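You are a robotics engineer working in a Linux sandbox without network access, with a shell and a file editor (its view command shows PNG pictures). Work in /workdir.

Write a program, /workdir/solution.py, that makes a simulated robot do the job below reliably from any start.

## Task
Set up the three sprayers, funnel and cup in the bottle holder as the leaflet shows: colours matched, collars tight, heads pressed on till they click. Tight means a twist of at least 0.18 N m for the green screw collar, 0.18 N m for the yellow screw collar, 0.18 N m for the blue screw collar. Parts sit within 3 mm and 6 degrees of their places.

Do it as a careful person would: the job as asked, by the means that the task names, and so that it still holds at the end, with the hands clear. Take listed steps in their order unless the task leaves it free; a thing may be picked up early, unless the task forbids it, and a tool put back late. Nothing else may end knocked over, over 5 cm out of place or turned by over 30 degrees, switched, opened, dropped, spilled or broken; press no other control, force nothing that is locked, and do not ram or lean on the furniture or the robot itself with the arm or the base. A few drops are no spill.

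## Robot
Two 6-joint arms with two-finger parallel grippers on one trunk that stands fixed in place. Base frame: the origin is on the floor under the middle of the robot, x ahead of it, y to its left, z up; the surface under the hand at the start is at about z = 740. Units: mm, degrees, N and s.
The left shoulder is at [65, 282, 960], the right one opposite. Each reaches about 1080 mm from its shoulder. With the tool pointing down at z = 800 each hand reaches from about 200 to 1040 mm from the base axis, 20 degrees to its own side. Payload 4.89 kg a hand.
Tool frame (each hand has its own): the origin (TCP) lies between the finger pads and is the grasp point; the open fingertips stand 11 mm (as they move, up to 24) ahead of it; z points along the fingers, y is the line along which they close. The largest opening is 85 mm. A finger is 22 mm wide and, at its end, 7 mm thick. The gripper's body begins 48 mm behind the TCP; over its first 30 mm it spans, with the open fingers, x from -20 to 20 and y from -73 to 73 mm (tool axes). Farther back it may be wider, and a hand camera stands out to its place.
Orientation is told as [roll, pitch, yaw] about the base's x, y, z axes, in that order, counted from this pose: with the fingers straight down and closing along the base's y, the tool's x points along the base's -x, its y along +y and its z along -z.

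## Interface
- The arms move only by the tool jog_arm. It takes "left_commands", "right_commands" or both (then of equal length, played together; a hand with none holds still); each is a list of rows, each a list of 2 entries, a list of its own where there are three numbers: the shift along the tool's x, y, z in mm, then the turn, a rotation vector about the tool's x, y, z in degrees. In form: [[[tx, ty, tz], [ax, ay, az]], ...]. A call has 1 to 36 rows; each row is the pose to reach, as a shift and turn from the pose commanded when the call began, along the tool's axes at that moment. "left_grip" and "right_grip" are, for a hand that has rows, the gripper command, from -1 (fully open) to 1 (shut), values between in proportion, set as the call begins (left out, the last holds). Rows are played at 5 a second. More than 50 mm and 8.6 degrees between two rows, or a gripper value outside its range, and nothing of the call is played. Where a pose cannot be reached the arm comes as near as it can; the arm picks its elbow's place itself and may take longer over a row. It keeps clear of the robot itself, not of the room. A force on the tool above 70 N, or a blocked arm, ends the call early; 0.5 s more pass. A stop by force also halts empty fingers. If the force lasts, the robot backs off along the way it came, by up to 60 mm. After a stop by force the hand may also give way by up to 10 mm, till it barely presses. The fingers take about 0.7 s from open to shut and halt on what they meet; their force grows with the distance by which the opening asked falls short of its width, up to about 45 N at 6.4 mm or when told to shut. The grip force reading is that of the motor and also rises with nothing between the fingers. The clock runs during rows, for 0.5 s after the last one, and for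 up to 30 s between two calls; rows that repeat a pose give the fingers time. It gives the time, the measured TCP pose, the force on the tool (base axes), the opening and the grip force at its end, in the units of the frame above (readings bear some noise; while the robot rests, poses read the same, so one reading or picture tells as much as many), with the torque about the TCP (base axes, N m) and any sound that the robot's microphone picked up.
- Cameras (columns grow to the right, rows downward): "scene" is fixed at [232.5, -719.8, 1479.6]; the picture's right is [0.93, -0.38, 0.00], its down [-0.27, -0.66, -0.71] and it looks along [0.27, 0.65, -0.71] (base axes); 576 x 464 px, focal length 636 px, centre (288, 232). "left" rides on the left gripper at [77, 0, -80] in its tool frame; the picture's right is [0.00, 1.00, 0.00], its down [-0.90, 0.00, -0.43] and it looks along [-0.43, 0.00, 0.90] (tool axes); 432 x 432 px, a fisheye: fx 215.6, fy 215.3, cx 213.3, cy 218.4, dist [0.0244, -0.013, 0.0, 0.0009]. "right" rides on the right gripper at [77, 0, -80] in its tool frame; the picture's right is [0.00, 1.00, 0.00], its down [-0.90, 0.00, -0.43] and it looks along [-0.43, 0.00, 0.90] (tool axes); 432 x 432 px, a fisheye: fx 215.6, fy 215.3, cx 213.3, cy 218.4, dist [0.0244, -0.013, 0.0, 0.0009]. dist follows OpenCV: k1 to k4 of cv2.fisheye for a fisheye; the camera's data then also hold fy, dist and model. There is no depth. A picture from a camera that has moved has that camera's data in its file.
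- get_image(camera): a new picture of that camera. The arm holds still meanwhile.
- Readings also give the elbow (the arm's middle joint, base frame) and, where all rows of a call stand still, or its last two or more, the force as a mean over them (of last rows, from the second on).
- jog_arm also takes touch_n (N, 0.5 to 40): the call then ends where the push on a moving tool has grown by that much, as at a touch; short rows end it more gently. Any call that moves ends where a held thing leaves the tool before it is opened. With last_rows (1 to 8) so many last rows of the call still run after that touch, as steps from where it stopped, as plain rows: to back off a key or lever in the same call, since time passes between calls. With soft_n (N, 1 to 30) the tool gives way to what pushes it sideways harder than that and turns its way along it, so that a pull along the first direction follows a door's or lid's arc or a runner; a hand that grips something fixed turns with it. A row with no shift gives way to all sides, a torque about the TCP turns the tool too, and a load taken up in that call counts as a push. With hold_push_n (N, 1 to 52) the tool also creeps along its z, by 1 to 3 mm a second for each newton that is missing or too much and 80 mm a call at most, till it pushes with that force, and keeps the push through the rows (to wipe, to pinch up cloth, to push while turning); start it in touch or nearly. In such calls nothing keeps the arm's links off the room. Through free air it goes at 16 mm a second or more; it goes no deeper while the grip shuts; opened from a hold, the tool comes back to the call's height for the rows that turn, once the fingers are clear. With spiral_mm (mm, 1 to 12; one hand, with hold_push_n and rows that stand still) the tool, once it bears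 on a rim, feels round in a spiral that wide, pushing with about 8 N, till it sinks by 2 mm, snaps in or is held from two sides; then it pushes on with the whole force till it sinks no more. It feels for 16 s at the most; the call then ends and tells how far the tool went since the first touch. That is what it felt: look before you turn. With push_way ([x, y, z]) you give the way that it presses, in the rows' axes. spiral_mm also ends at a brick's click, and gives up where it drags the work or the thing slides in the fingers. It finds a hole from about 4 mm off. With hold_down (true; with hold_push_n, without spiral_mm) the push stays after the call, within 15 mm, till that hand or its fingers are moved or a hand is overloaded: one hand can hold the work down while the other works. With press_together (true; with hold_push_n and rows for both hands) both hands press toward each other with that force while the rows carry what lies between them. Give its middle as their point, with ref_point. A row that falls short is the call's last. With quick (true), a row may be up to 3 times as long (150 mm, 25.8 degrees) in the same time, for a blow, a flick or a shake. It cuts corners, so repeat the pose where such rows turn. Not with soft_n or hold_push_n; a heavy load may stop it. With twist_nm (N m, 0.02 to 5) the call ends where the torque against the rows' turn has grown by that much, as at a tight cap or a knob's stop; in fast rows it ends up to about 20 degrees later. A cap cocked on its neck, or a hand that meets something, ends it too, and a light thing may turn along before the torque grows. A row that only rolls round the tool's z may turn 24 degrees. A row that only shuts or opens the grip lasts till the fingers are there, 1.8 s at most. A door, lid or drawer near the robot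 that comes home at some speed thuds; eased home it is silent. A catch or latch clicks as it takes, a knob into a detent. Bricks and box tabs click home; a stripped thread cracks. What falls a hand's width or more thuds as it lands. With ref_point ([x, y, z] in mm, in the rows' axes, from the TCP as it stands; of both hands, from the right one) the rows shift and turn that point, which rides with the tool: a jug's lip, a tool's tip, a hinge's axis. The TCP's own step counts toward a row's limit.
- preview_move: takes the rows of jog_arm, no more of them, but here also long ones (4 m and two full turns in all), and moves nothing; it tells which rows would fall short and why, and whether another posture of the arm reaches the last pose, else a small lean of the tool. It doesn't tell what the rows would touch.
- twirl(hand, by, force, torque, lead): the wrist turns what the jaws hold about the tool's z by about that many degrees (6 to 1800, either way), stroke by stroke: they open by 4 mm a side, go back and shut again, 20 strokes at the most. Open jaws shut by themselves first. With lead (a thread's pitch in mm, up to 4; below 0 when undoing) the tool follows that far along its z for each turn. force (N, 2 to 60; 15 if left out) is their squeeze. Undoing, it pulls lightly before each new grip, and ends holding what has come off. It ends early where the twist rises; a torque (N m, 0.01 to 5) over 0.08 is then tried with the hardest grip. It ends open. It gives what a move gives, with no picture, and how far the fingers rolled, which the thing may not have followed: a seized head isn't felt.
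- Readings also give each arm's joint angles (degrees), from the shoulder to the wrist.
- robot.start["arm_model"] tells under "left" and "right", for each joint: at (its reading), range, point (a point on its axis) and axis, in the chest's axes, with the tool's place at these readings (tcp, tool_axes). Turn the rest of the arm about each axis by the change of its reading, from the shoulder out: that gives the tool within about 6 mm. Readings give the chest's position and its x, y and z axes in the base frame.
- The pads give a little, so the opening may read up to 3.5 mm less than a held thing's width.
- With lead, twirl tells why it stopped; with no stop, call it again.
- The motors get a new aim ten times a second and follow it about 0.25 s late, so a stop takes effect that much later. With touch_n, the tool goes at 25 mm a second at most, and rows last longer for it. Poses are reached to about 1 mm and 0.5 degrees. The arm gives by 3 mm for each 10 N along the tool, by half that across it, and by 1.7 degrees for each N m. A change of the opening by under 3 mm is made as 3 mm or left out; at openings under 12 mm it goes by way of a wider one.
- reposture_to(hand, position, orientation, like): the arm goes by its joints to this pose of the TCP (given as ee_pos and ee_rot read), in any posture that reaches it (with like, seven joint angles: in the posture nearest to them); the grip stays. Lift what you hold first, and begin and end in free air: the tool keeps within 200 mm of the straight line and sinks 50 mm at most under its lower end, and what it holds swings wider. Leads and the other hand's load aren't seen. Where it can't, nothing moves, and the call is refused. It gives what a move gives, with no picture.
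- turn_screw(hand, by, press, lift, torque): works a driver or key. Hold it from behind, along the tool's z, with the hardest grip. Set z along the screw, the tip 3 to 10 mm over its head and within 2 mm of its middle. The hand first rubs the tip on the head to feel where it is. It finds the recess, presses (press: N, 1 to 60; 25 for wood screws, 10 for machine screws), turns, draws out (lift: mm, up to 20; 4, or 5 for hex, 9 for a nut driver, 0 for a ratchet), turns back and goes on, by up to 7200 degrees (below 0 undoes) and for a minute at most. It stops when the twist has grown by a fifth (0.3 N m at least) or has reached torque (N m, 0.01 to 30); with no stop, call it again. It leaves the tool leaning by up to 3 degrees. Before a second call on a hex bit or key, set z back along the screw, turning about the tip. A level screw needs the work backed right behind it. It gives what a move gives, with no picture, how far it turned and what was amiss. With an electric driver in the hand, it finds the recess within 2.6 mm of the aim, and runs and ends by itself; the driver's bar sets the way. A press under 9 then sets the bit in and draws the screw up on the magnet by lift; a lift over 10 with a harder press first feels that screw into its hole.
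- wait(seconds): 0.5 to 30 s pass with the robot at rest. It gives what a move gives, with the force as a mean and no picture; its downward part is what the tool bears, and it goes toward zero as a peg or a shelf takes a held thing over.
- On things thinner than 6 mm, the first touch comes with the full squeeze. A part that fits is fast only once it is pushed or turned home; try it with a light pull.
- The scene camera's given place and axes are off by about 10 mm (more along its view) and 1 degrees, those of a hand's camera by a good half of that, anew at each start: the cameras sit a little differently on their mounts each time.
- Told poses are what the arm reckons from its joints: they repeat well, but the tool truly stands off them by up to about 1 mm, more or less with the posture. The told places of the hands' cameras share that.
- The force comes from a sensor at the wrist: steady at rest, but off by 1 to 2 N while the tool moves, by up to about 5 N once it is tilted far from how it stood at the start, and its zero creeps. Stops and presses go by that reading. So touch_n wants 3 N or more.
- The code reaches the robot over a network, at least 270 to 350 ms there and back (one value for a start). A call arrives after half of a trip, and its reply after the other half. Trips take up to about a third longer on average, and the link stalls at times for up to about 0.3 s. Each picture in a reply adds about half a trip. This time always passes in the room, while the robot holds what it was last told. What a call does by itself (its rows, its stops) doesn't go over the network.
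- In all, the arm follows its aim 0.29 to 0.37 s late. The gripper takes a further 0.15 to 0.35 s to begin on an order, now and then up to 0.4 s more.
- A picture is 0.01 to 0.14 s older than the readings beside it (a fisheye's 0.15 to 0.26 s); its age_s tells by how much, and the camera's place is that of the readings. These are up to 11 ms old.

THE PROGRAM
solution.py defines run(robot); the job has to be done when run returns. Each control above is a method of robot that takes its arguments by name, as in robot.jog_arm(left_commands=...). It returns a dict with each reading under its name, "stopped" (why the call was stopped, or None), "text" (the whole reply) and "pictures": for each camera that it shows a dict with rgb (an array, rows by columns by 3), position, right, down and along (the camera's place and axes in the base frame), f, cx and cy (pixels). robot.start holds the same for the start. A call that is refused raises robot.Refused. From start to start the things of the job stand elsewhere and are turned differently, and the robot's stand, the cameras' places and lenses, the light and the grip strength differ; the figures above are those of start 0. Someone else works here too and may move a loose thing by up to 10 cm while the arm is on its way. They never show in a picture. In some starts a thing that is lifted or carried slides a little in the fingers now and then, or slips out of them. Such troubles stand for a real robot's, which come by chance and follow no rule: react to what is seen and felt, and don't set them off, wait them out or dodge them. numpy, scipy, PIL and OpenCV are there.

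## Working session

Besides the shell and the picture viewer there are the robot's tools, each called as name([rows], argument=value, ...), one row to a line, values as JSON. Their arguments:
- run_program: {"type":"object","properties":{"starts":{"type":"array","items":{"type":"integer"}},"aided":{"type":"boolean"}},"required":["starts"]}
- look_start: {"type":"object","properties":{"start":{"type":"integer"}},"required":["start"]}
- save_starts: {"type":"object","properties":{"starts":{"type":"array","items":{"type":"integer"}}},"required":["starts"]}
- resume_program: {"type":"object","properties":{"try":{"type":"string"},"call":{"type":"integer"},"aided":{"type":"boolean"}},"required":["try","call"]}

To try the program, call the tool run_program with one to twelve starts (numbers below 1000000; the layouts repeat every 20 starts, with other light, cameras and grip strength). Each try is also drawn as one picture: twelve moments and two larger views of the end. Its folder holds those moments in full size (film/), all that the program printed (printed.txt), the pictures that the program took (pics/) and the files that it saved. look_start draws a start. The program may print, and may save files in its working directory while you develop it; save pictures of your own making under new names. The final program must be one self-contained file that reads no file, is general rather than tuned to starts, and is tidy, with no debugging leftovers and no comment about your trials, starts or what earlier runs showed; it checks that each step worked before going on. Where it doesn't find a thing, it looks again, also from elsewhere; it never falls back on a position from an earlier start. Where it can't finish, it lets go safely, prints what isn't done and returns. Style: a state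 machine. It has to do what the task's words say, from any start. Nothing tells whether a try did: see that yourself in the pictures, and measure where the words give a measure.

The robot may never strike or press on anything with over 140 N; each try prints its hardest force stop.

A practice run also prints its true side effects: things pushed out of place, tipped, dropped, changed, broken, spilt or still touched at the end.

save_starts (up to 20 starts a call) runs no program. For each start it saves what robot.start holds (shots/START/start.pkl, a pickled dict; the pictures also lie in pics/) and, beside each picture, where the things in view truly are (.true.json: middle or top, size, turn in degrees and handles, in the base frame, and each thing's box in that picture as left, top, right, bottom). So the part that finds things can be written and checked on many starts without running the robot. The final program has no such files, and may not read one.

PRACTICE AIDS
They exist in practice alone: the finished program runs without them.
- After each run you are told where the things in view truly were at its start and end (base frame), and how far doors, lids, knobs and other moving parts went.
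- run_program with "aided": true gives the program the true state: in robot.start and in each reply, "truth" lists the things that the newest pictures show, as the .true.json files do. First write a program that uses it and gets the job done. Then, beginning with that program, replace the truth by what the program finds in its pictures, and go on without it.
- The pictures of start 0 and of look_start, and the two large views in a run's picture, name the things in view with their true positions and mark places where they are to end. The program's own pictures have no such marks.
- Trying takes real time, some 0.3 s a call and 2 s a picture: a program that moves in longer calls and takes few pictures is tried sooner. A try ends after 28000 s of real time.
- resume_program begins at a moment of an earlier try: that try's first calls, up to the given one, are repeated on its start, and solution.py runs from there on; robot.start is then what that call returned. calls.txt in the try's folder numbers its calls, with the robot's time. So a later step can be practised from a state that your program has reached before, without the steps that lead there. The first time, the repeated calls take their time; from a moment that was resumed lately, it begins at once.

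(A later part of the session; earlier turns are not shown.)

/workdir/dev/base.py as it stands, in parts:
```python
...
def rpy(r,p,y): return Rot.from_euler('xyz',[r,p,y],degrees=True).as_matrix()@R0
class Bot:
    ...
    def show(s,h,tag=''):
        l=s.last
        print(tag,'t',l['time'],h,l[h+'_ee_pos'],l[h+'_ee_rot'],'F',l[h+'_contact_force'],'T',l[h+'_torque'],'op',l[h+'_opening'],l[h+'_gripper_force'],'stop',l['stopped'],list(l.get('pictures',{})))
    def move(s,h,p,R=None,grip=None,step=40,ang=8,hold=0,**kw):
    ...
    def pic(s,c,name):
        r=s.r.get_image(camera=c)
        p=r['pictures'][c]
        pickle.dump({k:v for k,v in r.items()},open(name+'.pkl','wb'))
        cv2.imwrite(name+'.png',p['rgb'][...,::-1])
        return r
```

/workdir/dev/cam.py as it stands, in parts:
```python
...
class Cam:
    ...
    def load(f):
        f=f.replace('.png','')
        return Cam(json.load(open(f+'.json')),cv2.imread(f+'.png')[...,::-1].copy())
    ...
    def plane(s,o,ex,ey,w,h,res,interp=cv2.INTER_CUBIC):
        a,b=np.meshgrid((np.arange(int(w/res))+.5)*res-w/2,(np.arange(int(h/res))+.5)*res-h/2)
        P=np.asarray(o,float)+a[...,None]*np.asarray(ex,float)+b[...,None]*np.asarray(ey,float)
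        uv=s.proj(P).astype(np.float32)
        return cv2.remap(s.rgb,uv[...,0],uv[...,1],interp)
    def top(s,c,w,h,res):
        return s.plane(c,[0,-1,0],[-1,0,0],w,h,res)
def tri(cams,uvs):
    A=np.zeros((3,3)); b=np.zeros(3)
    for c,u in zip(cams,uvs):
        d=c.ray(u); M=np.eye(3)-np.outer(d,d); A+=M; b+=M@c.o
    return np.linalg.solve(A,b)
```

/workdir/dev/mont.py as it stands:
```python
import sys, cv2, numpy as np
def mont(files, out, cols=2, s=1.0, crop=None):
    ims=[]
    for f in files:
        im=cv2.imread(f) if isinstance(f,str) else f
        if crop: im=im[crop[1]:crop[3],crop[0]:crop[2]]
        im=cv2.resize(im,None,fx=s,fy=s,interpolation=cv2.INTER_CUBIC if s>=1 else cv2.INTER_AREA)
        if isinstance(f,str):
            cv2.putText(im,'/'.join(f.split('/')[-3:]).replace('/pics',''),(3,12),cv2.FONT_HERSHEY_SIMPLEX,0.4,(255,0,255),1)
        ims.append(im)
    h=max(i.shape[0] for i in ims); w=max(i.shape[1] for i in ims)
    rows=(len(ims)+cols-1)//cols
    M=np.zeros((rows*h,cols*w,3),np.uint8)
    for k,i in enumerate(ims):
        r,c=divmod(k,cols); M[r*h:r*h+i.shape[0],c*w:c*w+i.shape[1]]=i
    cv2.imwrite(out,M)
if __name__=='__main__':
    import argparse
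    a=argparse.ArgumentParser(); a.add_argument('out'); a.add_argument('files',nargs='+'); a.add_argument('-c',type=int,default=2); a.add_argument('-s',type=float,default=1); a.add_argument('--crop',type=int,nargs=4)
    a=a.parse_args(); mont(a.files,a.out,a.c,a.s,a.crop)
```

run_program(starts=[0], aided=true)

```text
start 0: the program ran to its end; ended at 92 s after 68 calls; force stops 0; side effects: none; picture: runs/003_start0/film.png
truly, at the start (base frame, mm): green bottle middle [544.0, 104.0, 800.0], turned -115.0 degrees; green neck ring middle [748.0, 93.0, 745.0], turned 78.0 degrees; dip tube middle [654.0, 275.0, 811.0], turned -83.0 degrees; yellow bottle middle [853.0, 294.0, 800.0], turned 60.0 degrees; yellow neck ring middle [755.0, 182.0, 745.0], turned 42.0 degrees; dip tube middle [710.0, 282.0, 811.0], turned -83.0 degrees; blue bottle middle [417.0, 73.0, 800.0], turned 102.0 degrees; blue neck ring middle [581.0, 290.0, 745.0], turned 31.0 degrees; dip tube middle [767.0, 290.0, 811.0], turned -83.0 degrees; dosing cup middle [406.0, -359.0, 768.0], turned -149.0 degrees; small red funnel middle [486.0, -72.0, 771.0], turned -116.0 degrees; green screw collar middle [556.0, -37.0, 757.0], turned 171.0 degrees; green spray head middle [703.0, -259.0, 796.0], turned -89.0 degrees; yellow screw collar middle [598.0, -145.0, 757.0], turned 112.0 degrees; yellow spray head middle [553.0, -261.0, 796.0], turned -89.0 degrees; blue screw collar middle [505.0, 326.0, 757.0], turned -35.0 degrees
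truly, at the end (base frame, mm): green bottle middle [544.0, 104.0, 800.0], turned -115.0 degrees; green neck ring middle [748.0, 93.0, 745.0], turned 78.0 degrees; dip tube middle [661.0, 276.0, 811.0], turned -83.0 degrees; yellow bottle middle [853.0, 294.0, 800.0], turned 60.0 degrees; yellow neck ring middle [755.0, 182.0, 745.0], turned 42.0 degrees; dip tube middle [718.0, 284.0, 811.0], turned -83.0 degrees; blue bottle middle [417.0, 73.0, 800.0], turned 102.0 degrees; blue neck ring middle [581.0, 290.0, 745.0], turned 31.0 degrees; dip tube middle [774.0, 291.0, 811.0], turned -83.0 degrees; dosing cup middle [406.0, -359.0, 768.0], turned -149.0 degrees; small red funnel middle [486.0, -72.0, 771.0], turned -116.0 degrees; green screw collar middle [556.0, -37.0, 757.0], turned 171.0 degrees; green spray head middle [703.0, -259.0, 796.0], turned -89.0 degrees; yellow screw collar middle [598.0, -145.0, 757.0], turned 112.0 degrees; yellow spray head middle [553.0, -261.0, 796.0], turned -89.0 degrees; blue screw collar middle [505.0, 326.0, 757.0], turned -35.0 degrees
-34.7, 0.4] F [-0.1, 0.6, -1.9] T [-0.06, -0.2, -0.05] op 85.3 0.1 stop None []
 t 37.5 right [695.8, 0.6, 895.1] [0.1, 25.1, 0.1] F [-0.2, -0.6, -0.3] T [0.07, 0.0, -0.02] op 85.3 0.0 stop None []
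 t 39.7 right [696.1, -80.3, 825.0] [0.2, 25.1, 0.1] F [0.3, -0.6, 0.0] T [0.07, 0.04, -0.03] op 85.3 0.1 stop None []
 t 42.0 right [696.3, -0.2, 824.8] [-0.2, 25.1, -0.3] F [0.3, -0.7, -0.6] T [0.08, 0.08, -0.05] op 85.3 0.1 stop None []
 t 45.0 right [655.8, -259.6, 855.0] [-0.1, 25.1, -0.3] F [0.4, -0.7, 0.0] T [0.07, 0.06, -0.04] op 85.3 0.0 stop None []
 t 47.9 right [515.5, -70.6, 824.8] [0.1, 24.9, 0.4] F [0.2, -0.4, 0.2] T [0.03, 0.01, -0.05] op 85.3 0.1 stop None []
 t 51.1 right [440.3, -359.2, 824.5] [0.1, 25.0, -0.1] F [1.0, -0.3, -0.1] T [0.03, 0.15, -0.03] op 85.3 0.0 stop None []
 t 54.2 right [513.2, -358.3, 969.3] [-0.3, -30.2, -0.1] F [-0.1, -0.3, -2.4] T [0.03, -0.21, 0.03] op 85.3 0.1 stop None []
 t 56.5 right [443.7, -358.6, 878.1] [0.2, -33.0, 0.1] F [0.5, 0.2, -2.1] T [0.01, -0.14, 0.02] op 85.3 0.0 stop None []
 t 58.9 right [520.6, -260.2, 837.2] [-0.4, -44.9, 0.1] F [0.4, -0.5, -2.2] T [0.08, -0.22, 0.07] op 85.3 0.0 stop None []
 t 61.6 right [460.7, -80.5, 838.5] [0.2, -45.1, 0.0] F [-0.2, -0.4, -2.4] T [0.07, -0.3, 0.04] op 85.3 0.1 stop None []
 t 64.0 right [450.3, -79.4, 951.6] [-0.1, -20.0, -0.2] F [-0.2, -0.6, -1.3] T [0.08, -0.1, 0.02] op 85.3 0.1 stop None []
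 t 69.5 left [535.6, 299.8, 894.1] [0.0, 24.7, 0.0] F [-1.5, -1.2, 2.7] T [0.16, -0.35, -0.03] op 85.3 0.0 stop None []
 t 71.7 left [581.8, 308.8, 800.5] [-0.6, 19.4, -0.4] F [-2.6, -4.5, 41.1] T [-0.1, -3.29, -0.1] op 85.3 0.2 stop None []
 t 74.0 left [581.6, 309.9, 899.1] [0.7, 30.9, 0.2] F [-2.0, -1.5, 2.9] T [0.19, -0.44, -0.09] op 85.3 0.0 stop None []
 t 76.7 left [746.4, 282.3, 916.0] [0.0, 25.1, 0.1] F [-2.0, -1.2, 2.7] T [0.15, -0.43, -0.05] op 85.3 0.0 stop None []
 t 79.7 left [579.6, 104.4, 894.5] [0.0, 25.0, 0.1] F [-1.1, -1.6, 3.2] T [0.21, -0.32, -0.08] op 85.3 0.1 stop None []
 t 82.2 left [452.6, 72.5, 894.3] [0.0, 25.0, 0.1] F [-1.3, -1.5, 2.6] T [0.2, -0.32, -0.07] op 85.3 0.1 stop None []
 t 85.8 left [385.9, 179.2, 997.9] [0.0, -45.2, -40.2] F [2.6, 2.3, -3.9] T [-0.55, -0.02, -0.44] op 85.3 0.1 stop None []
 t 88.3 left [407.8, 121.9, 857.5] [0.1, -49.9, -44.9] F [2.7, 3.3, -3.2] T [-0.62, 0.05, -0.56] op 85.3 0.1 stop None []
 t 91.1 left [511.1, 329.6, 828.1] [-0.3, -44.8, 0.1] F [4.2, 1.2, -3.7] T [-0.15, 0.09, -0.18] op 85.3 0.0 stop None []
```

```bash
cd /workdir; python3 - <<'E'
import sys; sys.path.insert(0,'dev')
from mont import mont
from cam import *
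import cv2
D='runs/003_start0/'
def L(n):
    p=pickle.load(open(D+n+'.pkl','rb'))['pictures']; return Cam(list(p.values())[0])
up=np.array([0.5,0,0.866])
ims=[]
for n,y,s in [('p2',0,225),('p3',-135,225),('p4',135,140),('p5',0,140),('p6',-135,140),('p7',135,50),('p8',0,50),('p9',-135,50)]:
    ims.append(L(n).plane(np.array([816,y,742])+up*s,[0,-1,0],-up,145,100,0.22)[...,::-1])
mont(ims,'v/a.png',3,1)
mont([cv2.rotate(cv2.imread(D+n+'.png'),cv2.ROTATE_180) for n in ['h0','h1','h2','s0','f0','c0']],'v/b.png',3,1.55)
mont([cv2.rotate(cv2.imread(D+n+'.png'),cv2.ROTATE_180) for n in ['c1','c2','s1','f1','f2','l0']],'v/c.png',3,1.55)
mont([cv2.rotate(cv2.imread(D+n+'.png'),cv2.ROTATE_180) for n in ['l3','l4','l5','l6','l7','l8']],'v/d.png',3,1.55)
E
```

```text
(no output)
```

View /workdir/v/a.png

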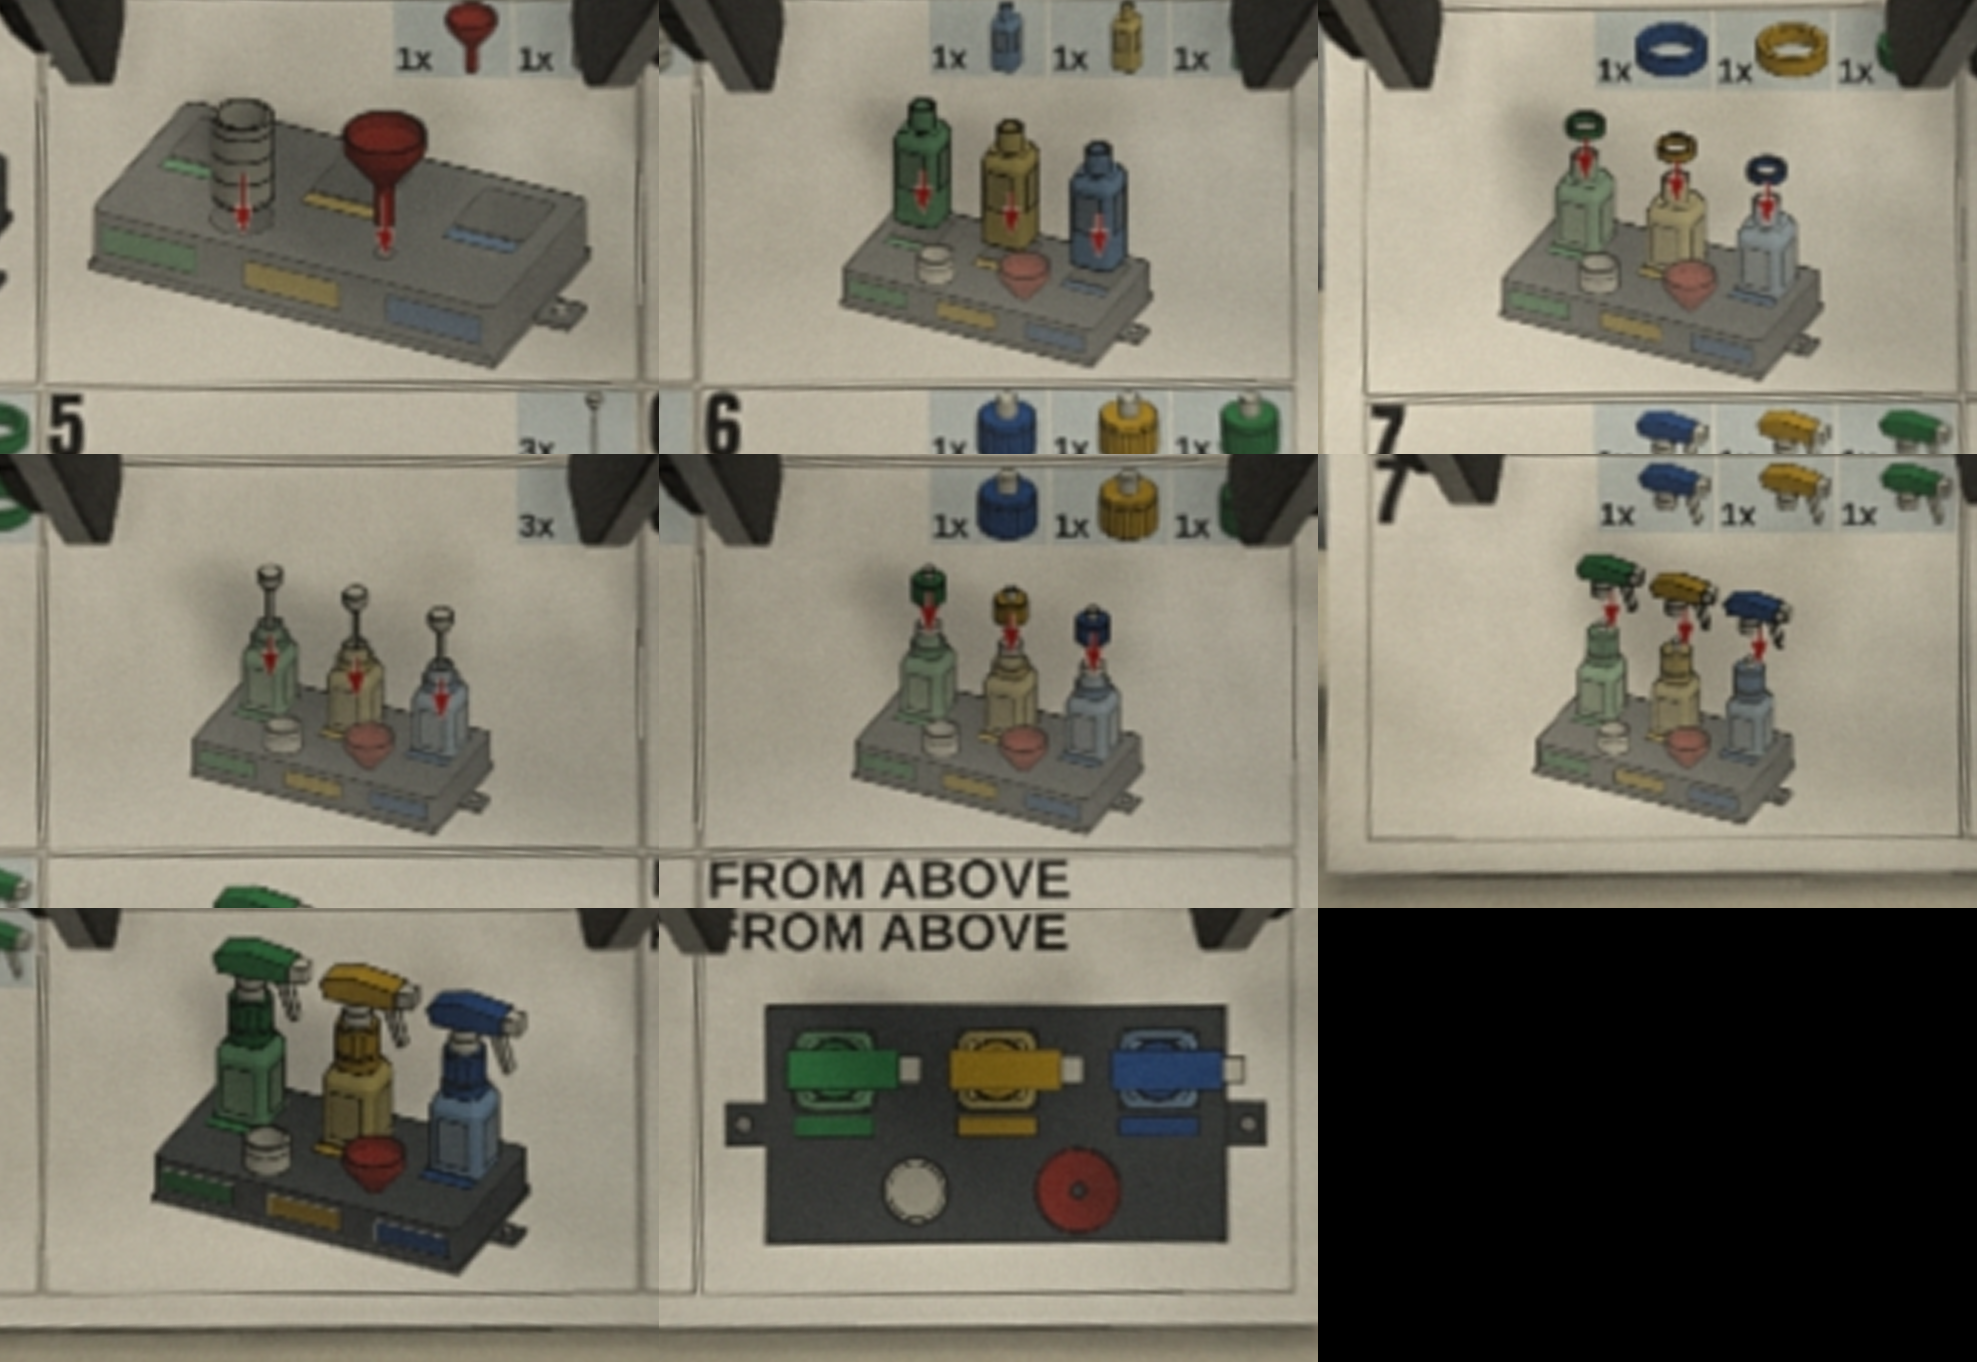

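View /workdir/v/b.png

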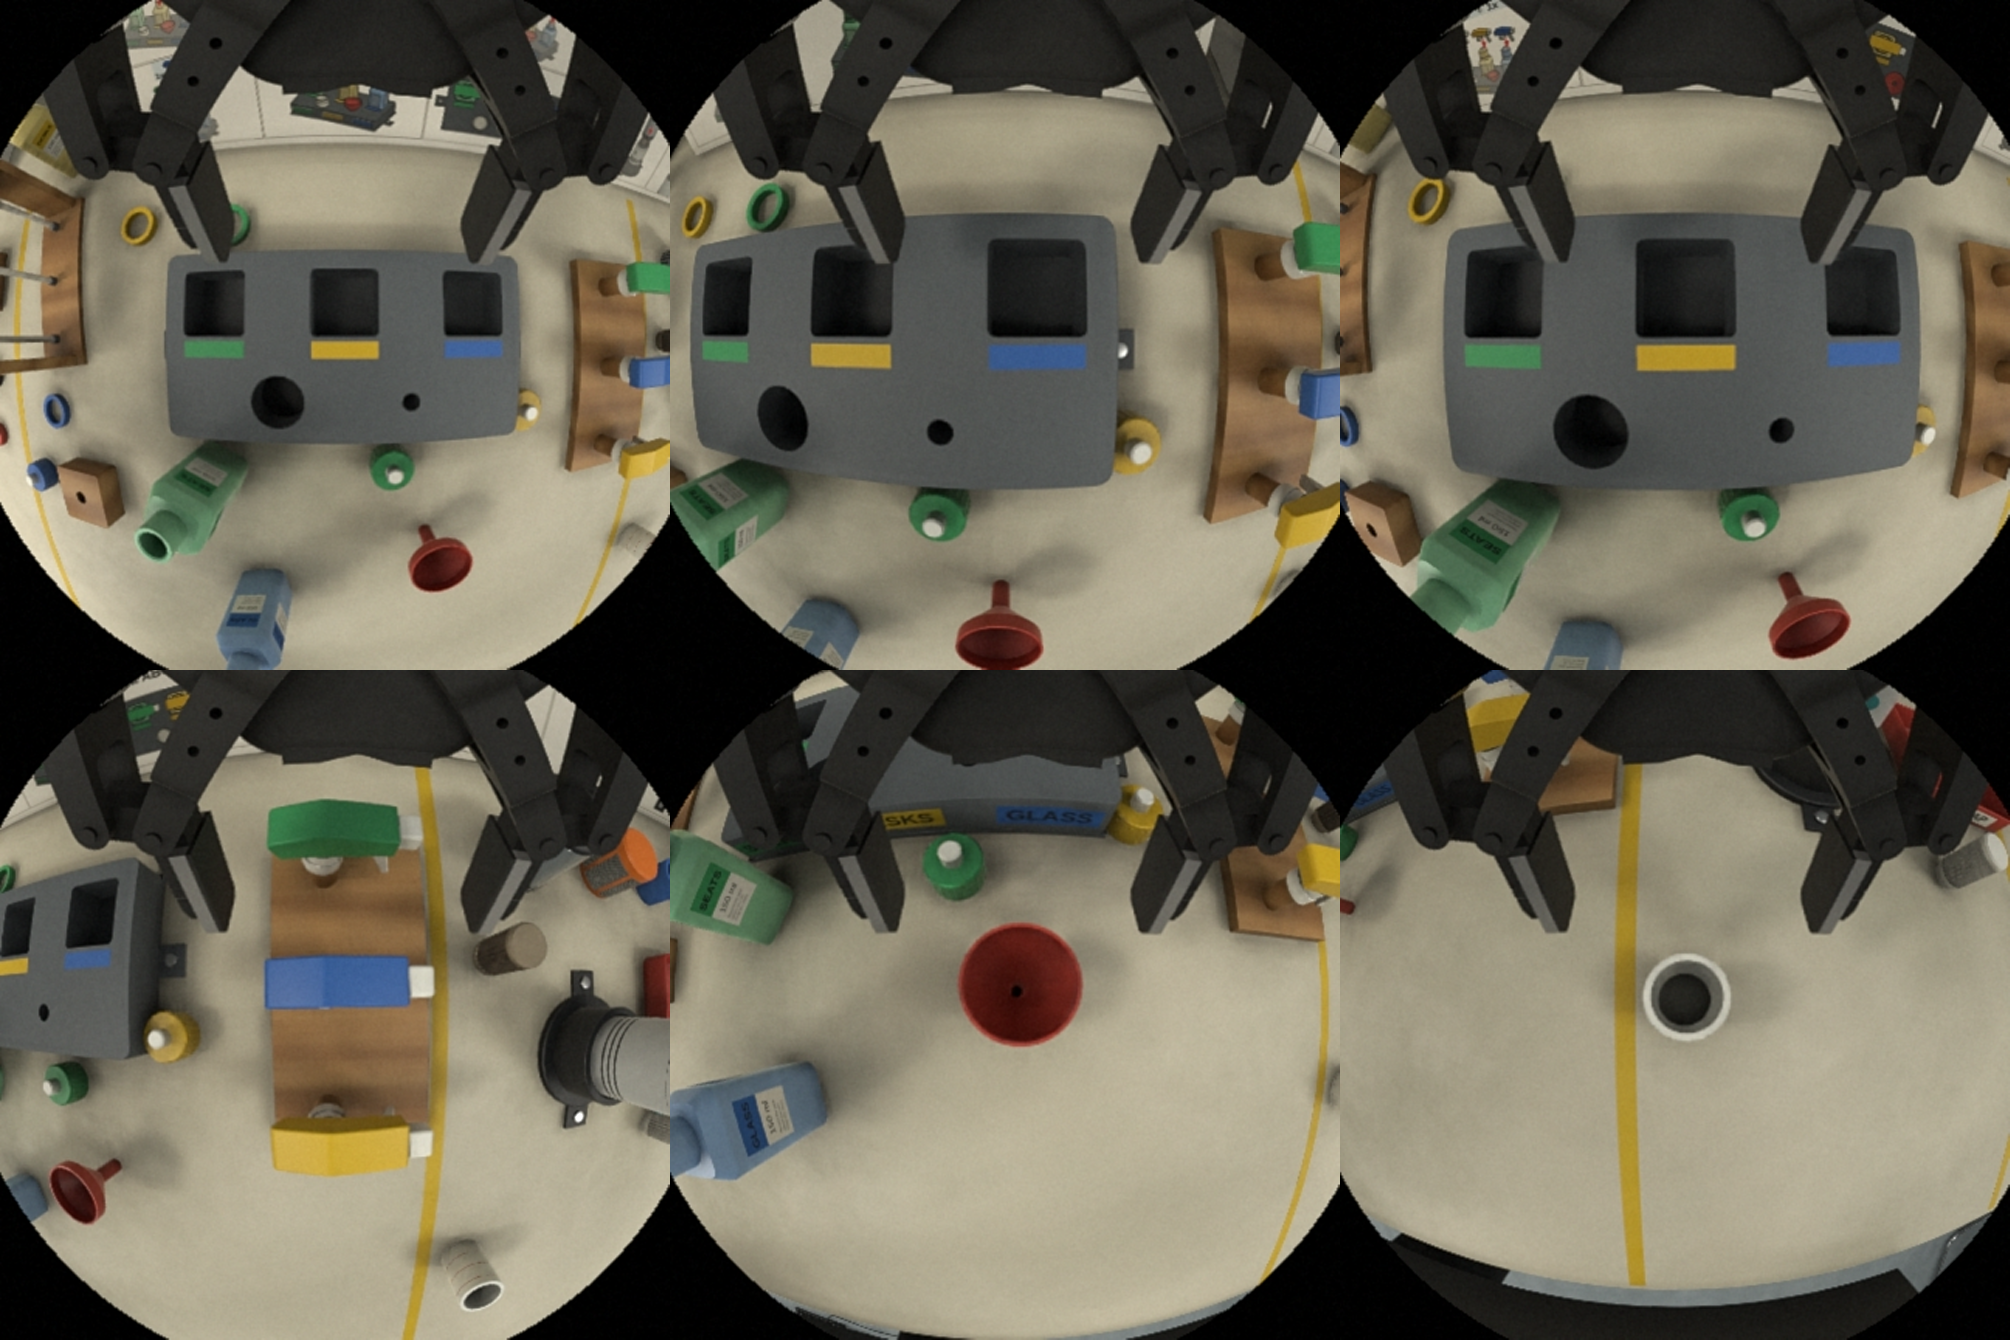

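View /workdir/v/c.png

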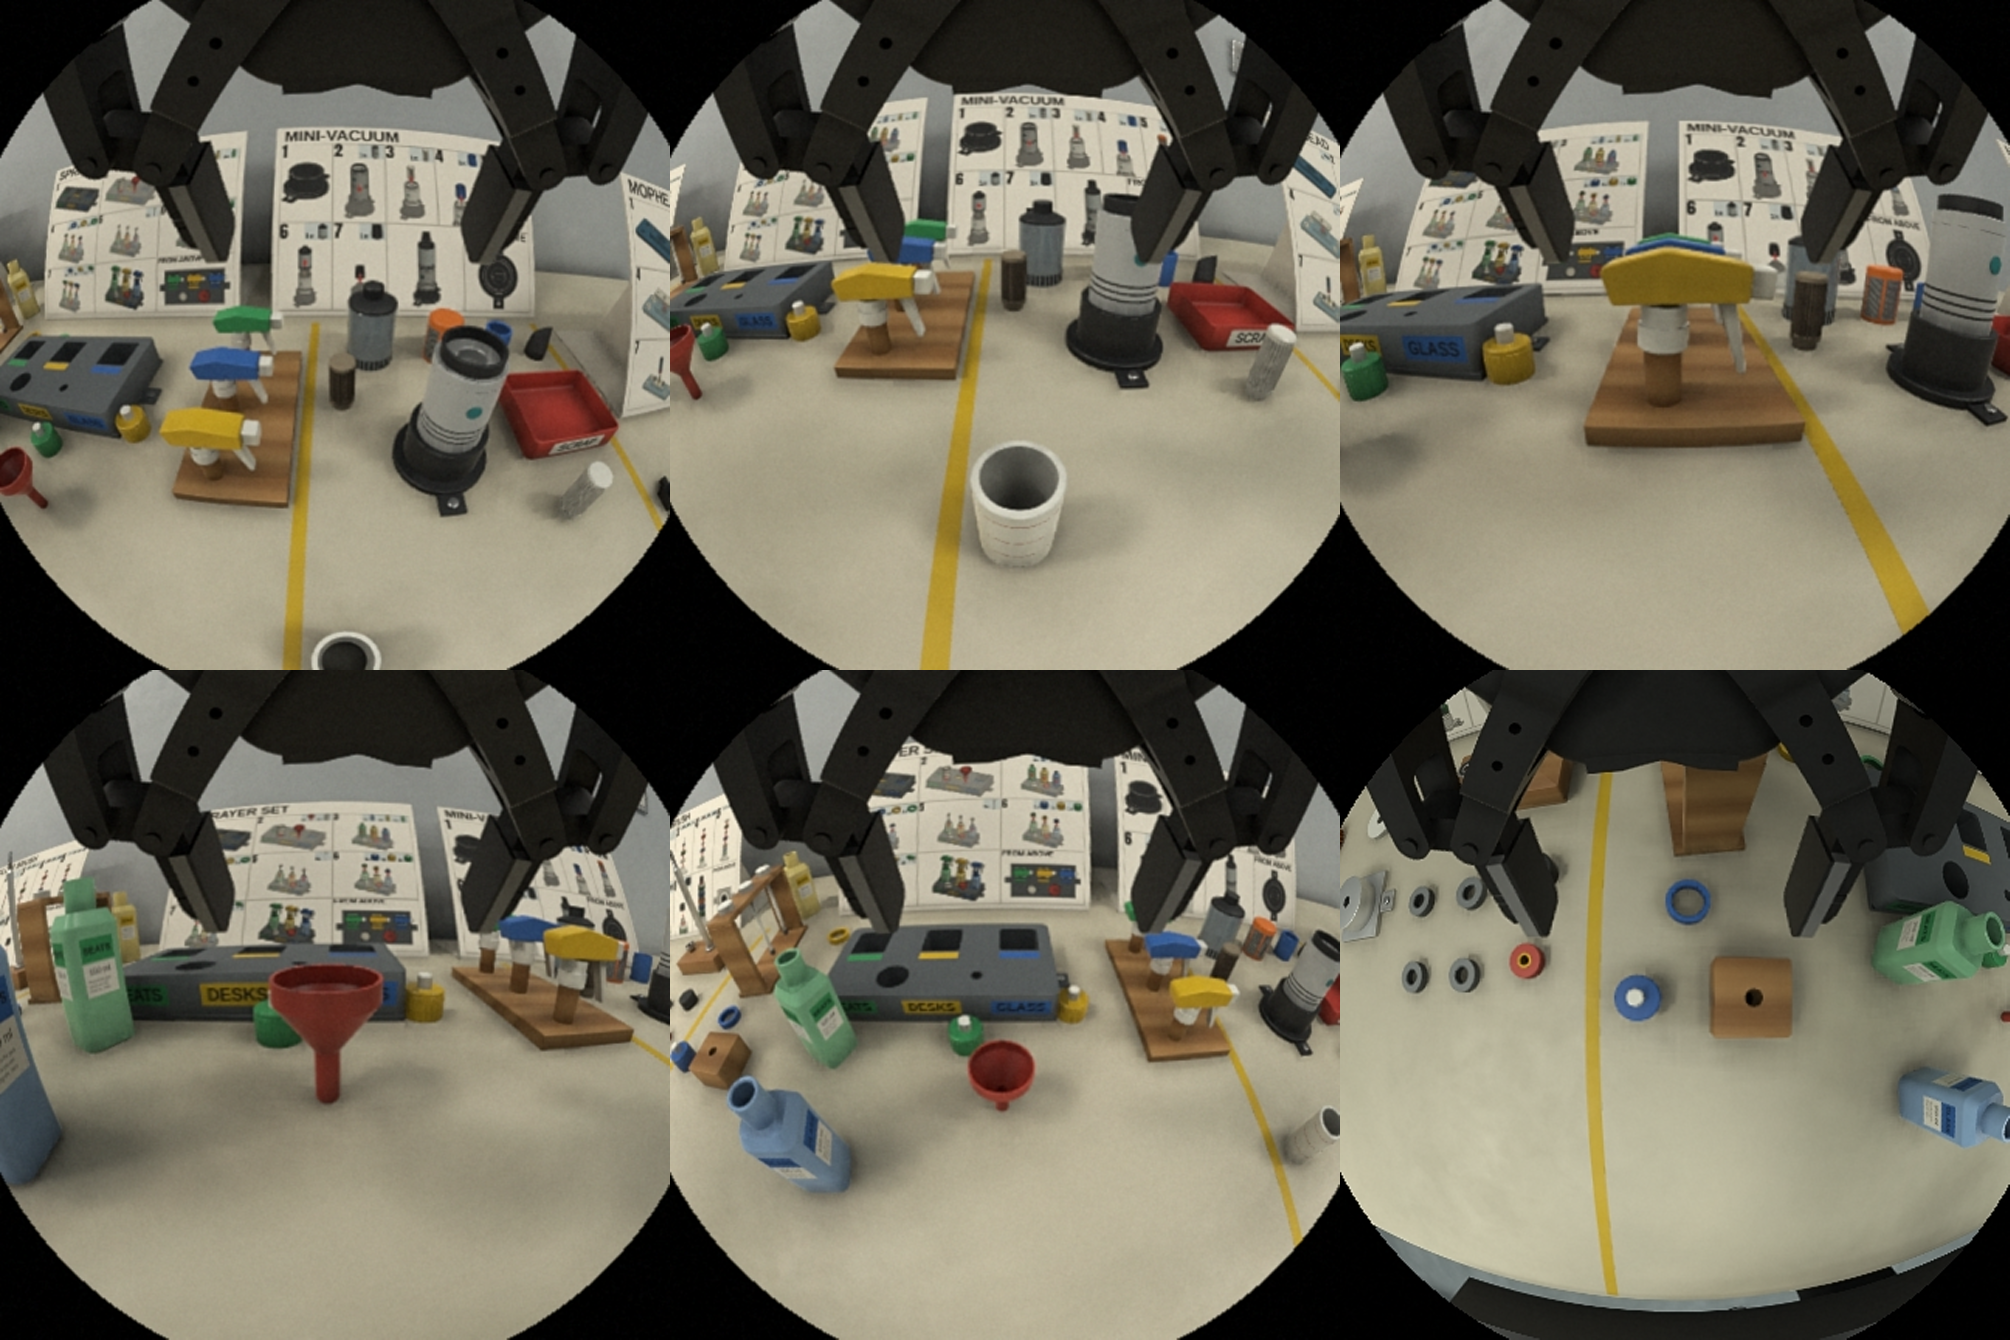

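View /workdir/v/d.png

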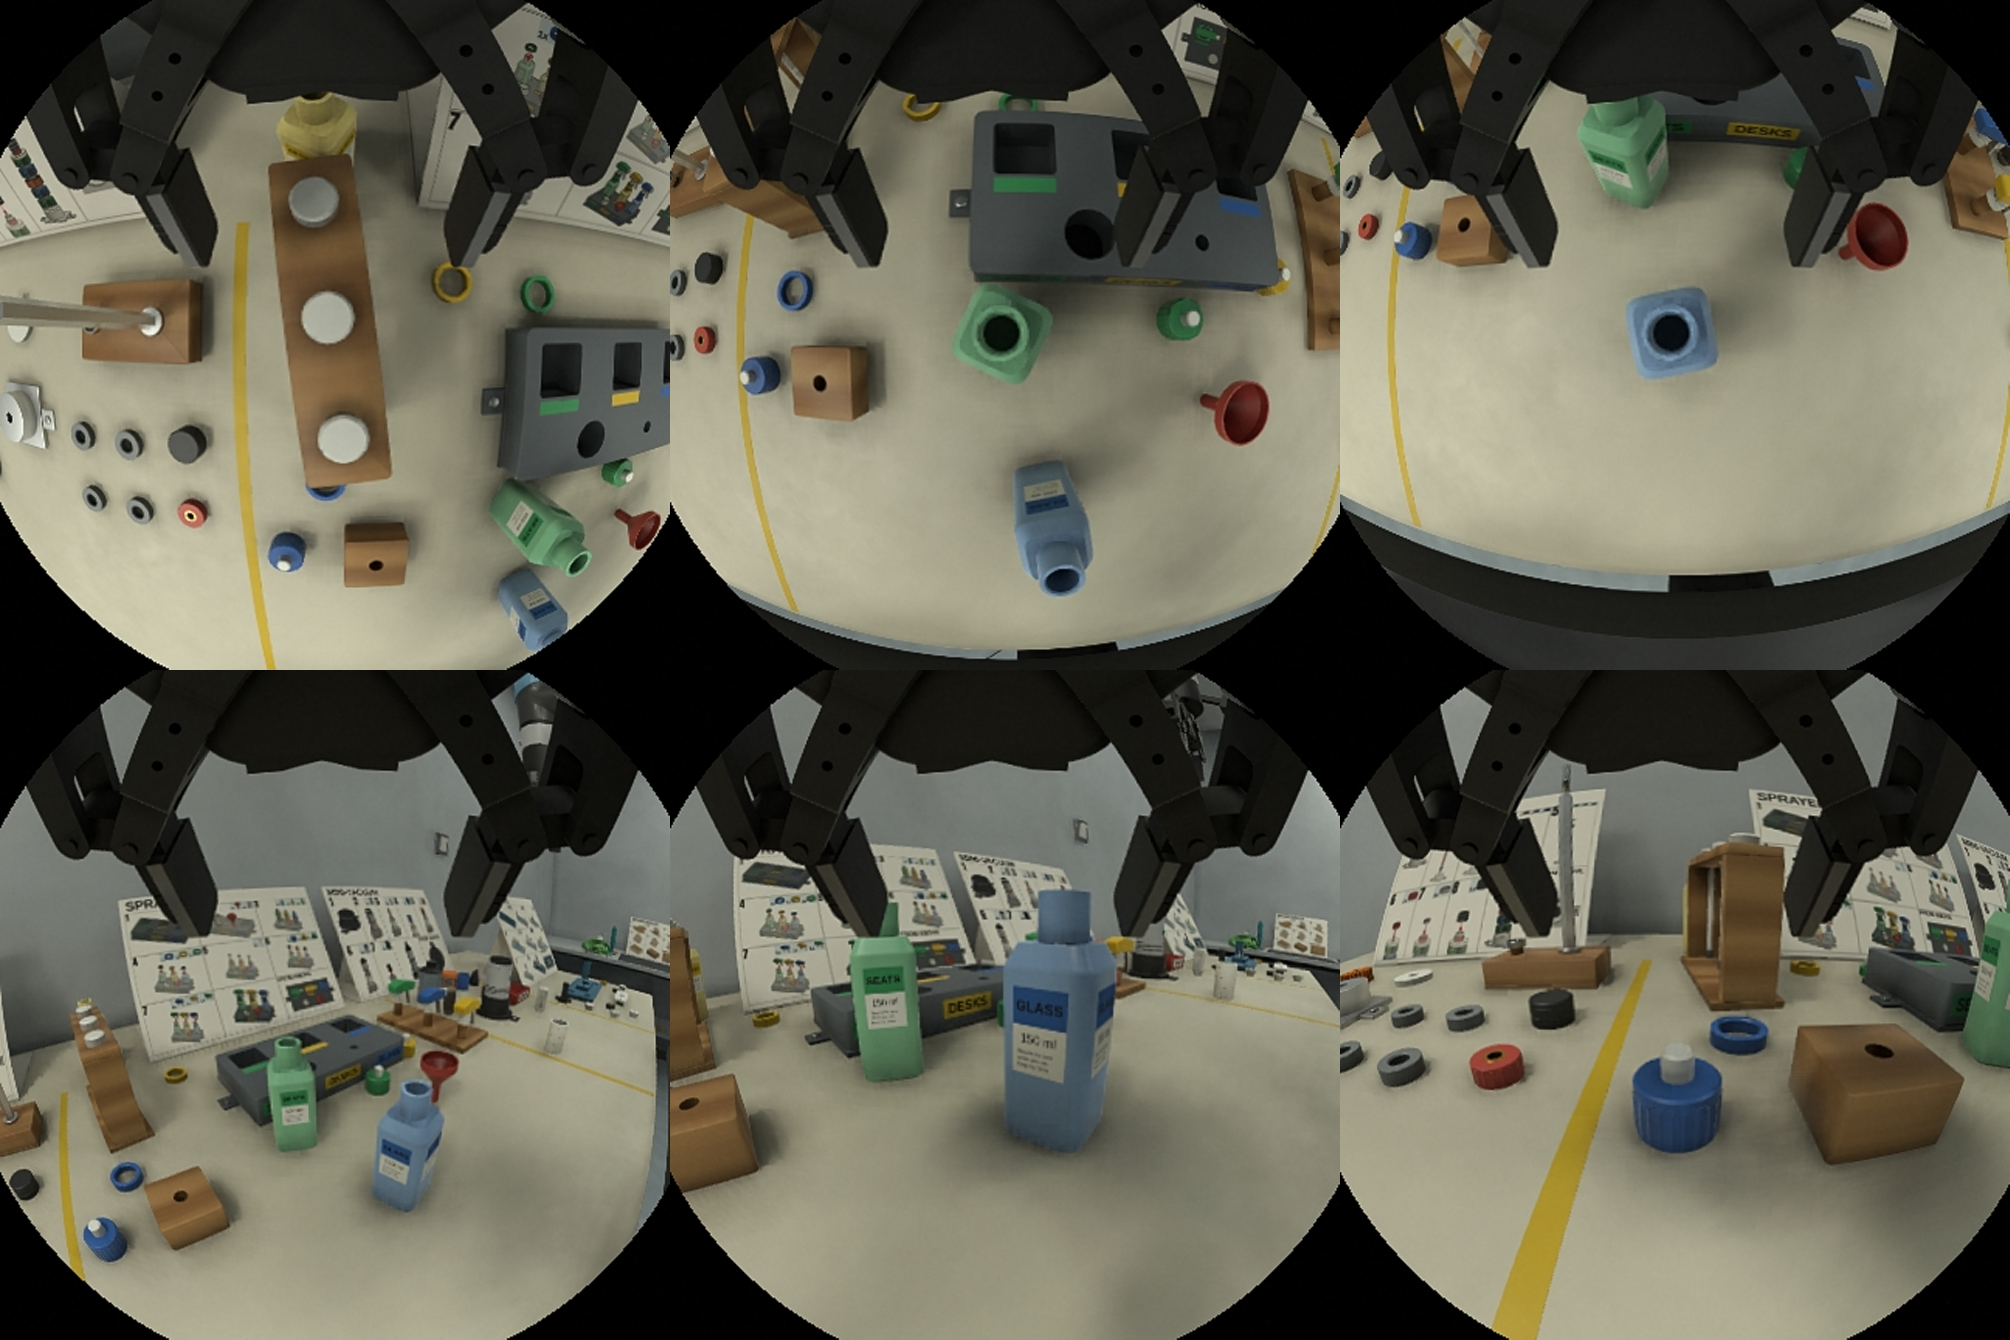

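```bash
cd /workdir; cat >> dev/cam.py <<'E'
def LP(f):
    p=pickle.load(open(f if f.endswith('.pkl') else f+'.pkl','rb'))['pictures']; return Cam(list(p.values())[0])
def grid(im,res,step=10,lab=20,x0=0,y0=0):
    im=np.ascontiguousarray(im); h,w=im.shape[:2]; o=im.copy()
    for k in range(-100,100):
        u=int(round(w/2+k*step/res-.5)); v=int(round(h/2+k*step/res-.5))
        cv2.line(o,(u,0),(u,h),(255,0,255),1); cv2.line(o,(0,v),(w,v),(255,0,255),1)
    im=cv2.addWeighted(im,.75,o,.25,0)
    for k in range(-100,100):
        if (k*step)%lab==0:
            u=int(round(w/2+k*step/res)); v=int(round(h/2+k*step/res))
            cv2.putText(im,'%g'%(x0+k*step),(u+1,10),0,.35,(255,255,255),1); cv2.putText(im,'%g'%(y0-k*step),(0,v-1),0,.35,(255,255,255),1)
    return im
E
python3 - <<'E'
import sys; sys.path.insert(0,'dev')
from cam import *
from mont import mont
D='runs/003_start0/'
C=[LP(D+n) for n in ['h0','h1','h2']]
def f(x,y): return np.array([431-((x%670)+.5)/1.55+.5,431-((y%670)+.5)/1.55+.5])
print(tri(C,[f(411,402),f(940,432),f(1781,430)]))
print(tri(C,[f(345,350),f(850,356),f(1686,357)]))
ims=[grid(c.top([655,0,780],300,170,0.3)[...,::-1],.3) for c in C[::2]]
mont(ims,'v/a.png',1,1)
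E
```

```text
[613.17967094 -48.07820707 780.71768793]
[648.52270102  -3.20301393 780.33476349]
```

View /workdir/v/a.png

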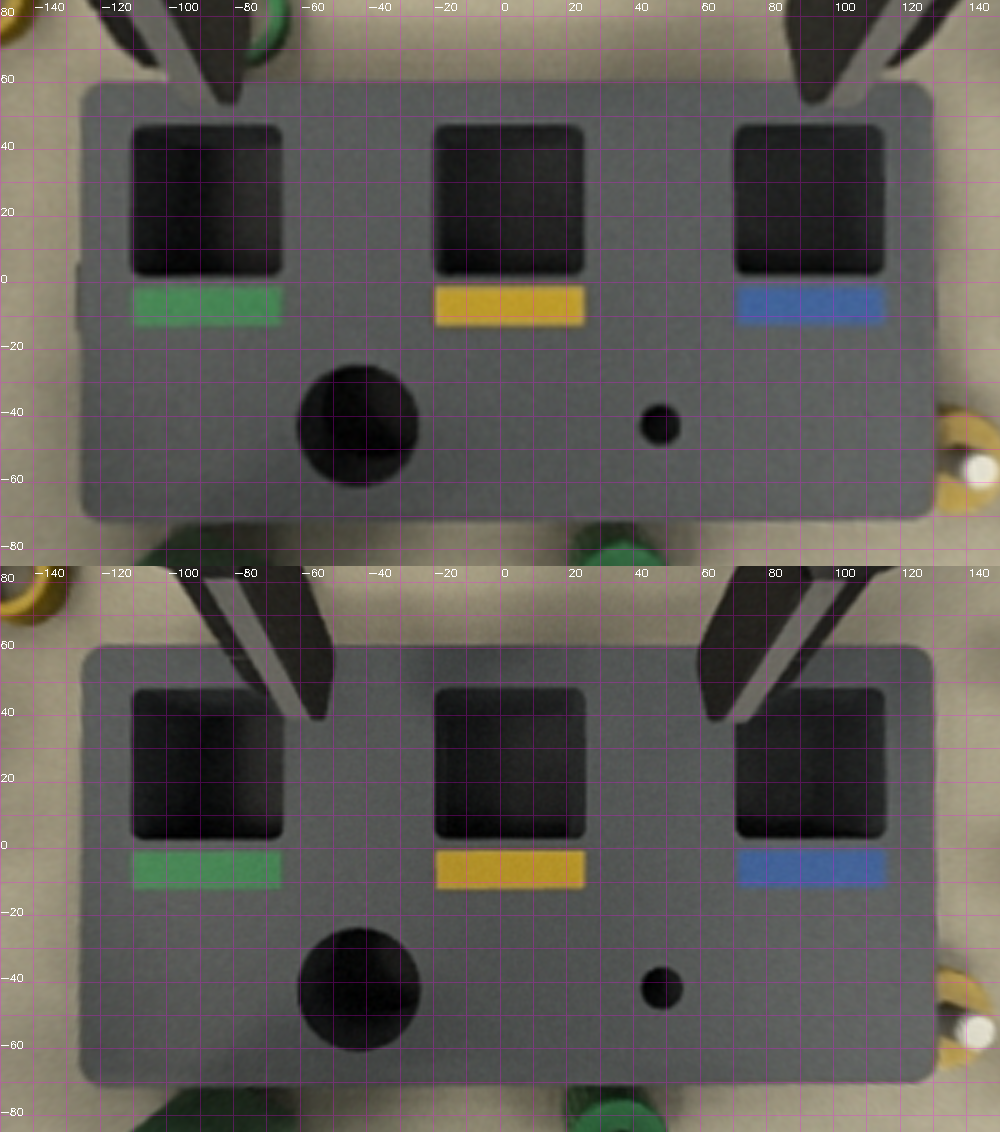

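```bash
cd /workdir; cat dev/base.py > solution.py; cat >> solution.py <<'E'
def run(robot):
    b=Bot(robot)
    b.move('left',[450,450,1100],rpy(0,0,0))
    h='right'
    b.move(h,[660,0,1000],rpy(0,0,0)); b.show(h,'arr')
    for k in range(3):
        b.last=robot.wait(seconds=1); b.show(h,'wait')
    def rel(d,rv=(0,0,0),n=1,**kw):
        b.last=robot.jog_arm(**{h+'_commands':[[list(d),list(rv)]]*n},**kw); b.show(h,str((d,rv)))
    for k in range(5): rel((0.2,0,0))
    for k in range(5): rel((-0.2,0,0))
    for k in range(4): rel((0,0.5,0))
    for k in range(4): rel((0,-0.5,0))
    for k in range(3): rel((0,0,0),(0,0.2,0))
    for k in range(3): rel((0,0,0),(0,-0.2,0))
    for d in [(20,0,0),(-20,0,0),(0,20,0),(0,-20,0),(0,0,20),(0,0,-20),(0,0,20),(0,0,20),(0,0,-40)]: rel(d,n=2)
    for g in (0,0.5,0.8,1,-0.5,-1):
        rel((0,0,0),right_grip=g); b.pic(h,'g%g'%g)
    print(b.last['text'])
    r=robot.preview_move(right_commands=[[[0,0,0],[0,0,170]],[[0,0,0],[0,0,260]],[[-500,0,0],[0,0,0]]]); print(r)
    k=0
    for h,other,park in (('right','left',[450,450,1100]),('left','right',[450,-450,1100])):
        b.move(other,park,rpy(0,0,0))
        for (r,p,y,d) in [(0,0,0,260),(0,0,80,230),(0,0,-80,230),(0,25,0,220),(20,10,0,250),(-20,10,0,250),(0,-15,0,260),(0,0,40,230),(0,0,150,230)]:
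            R=rpy(r,p,y); along=R@np.array([-0.43,0,0.9]); along=R@np.array([-0.3,0,0.954])
            c=np.array([650,0,780])-along*(d+30)
            b.move(h,c-R@np.array([77,0,-80]),R,hold=1); b.show(h); b.pic(h,'cal_%s%d'%(h,k)); k+=1
            print(b.last[h+'_joint angles'])
        b.move(h,[600,0,1050],rpy(0,0,0))
E
```

```text
(no output)
```

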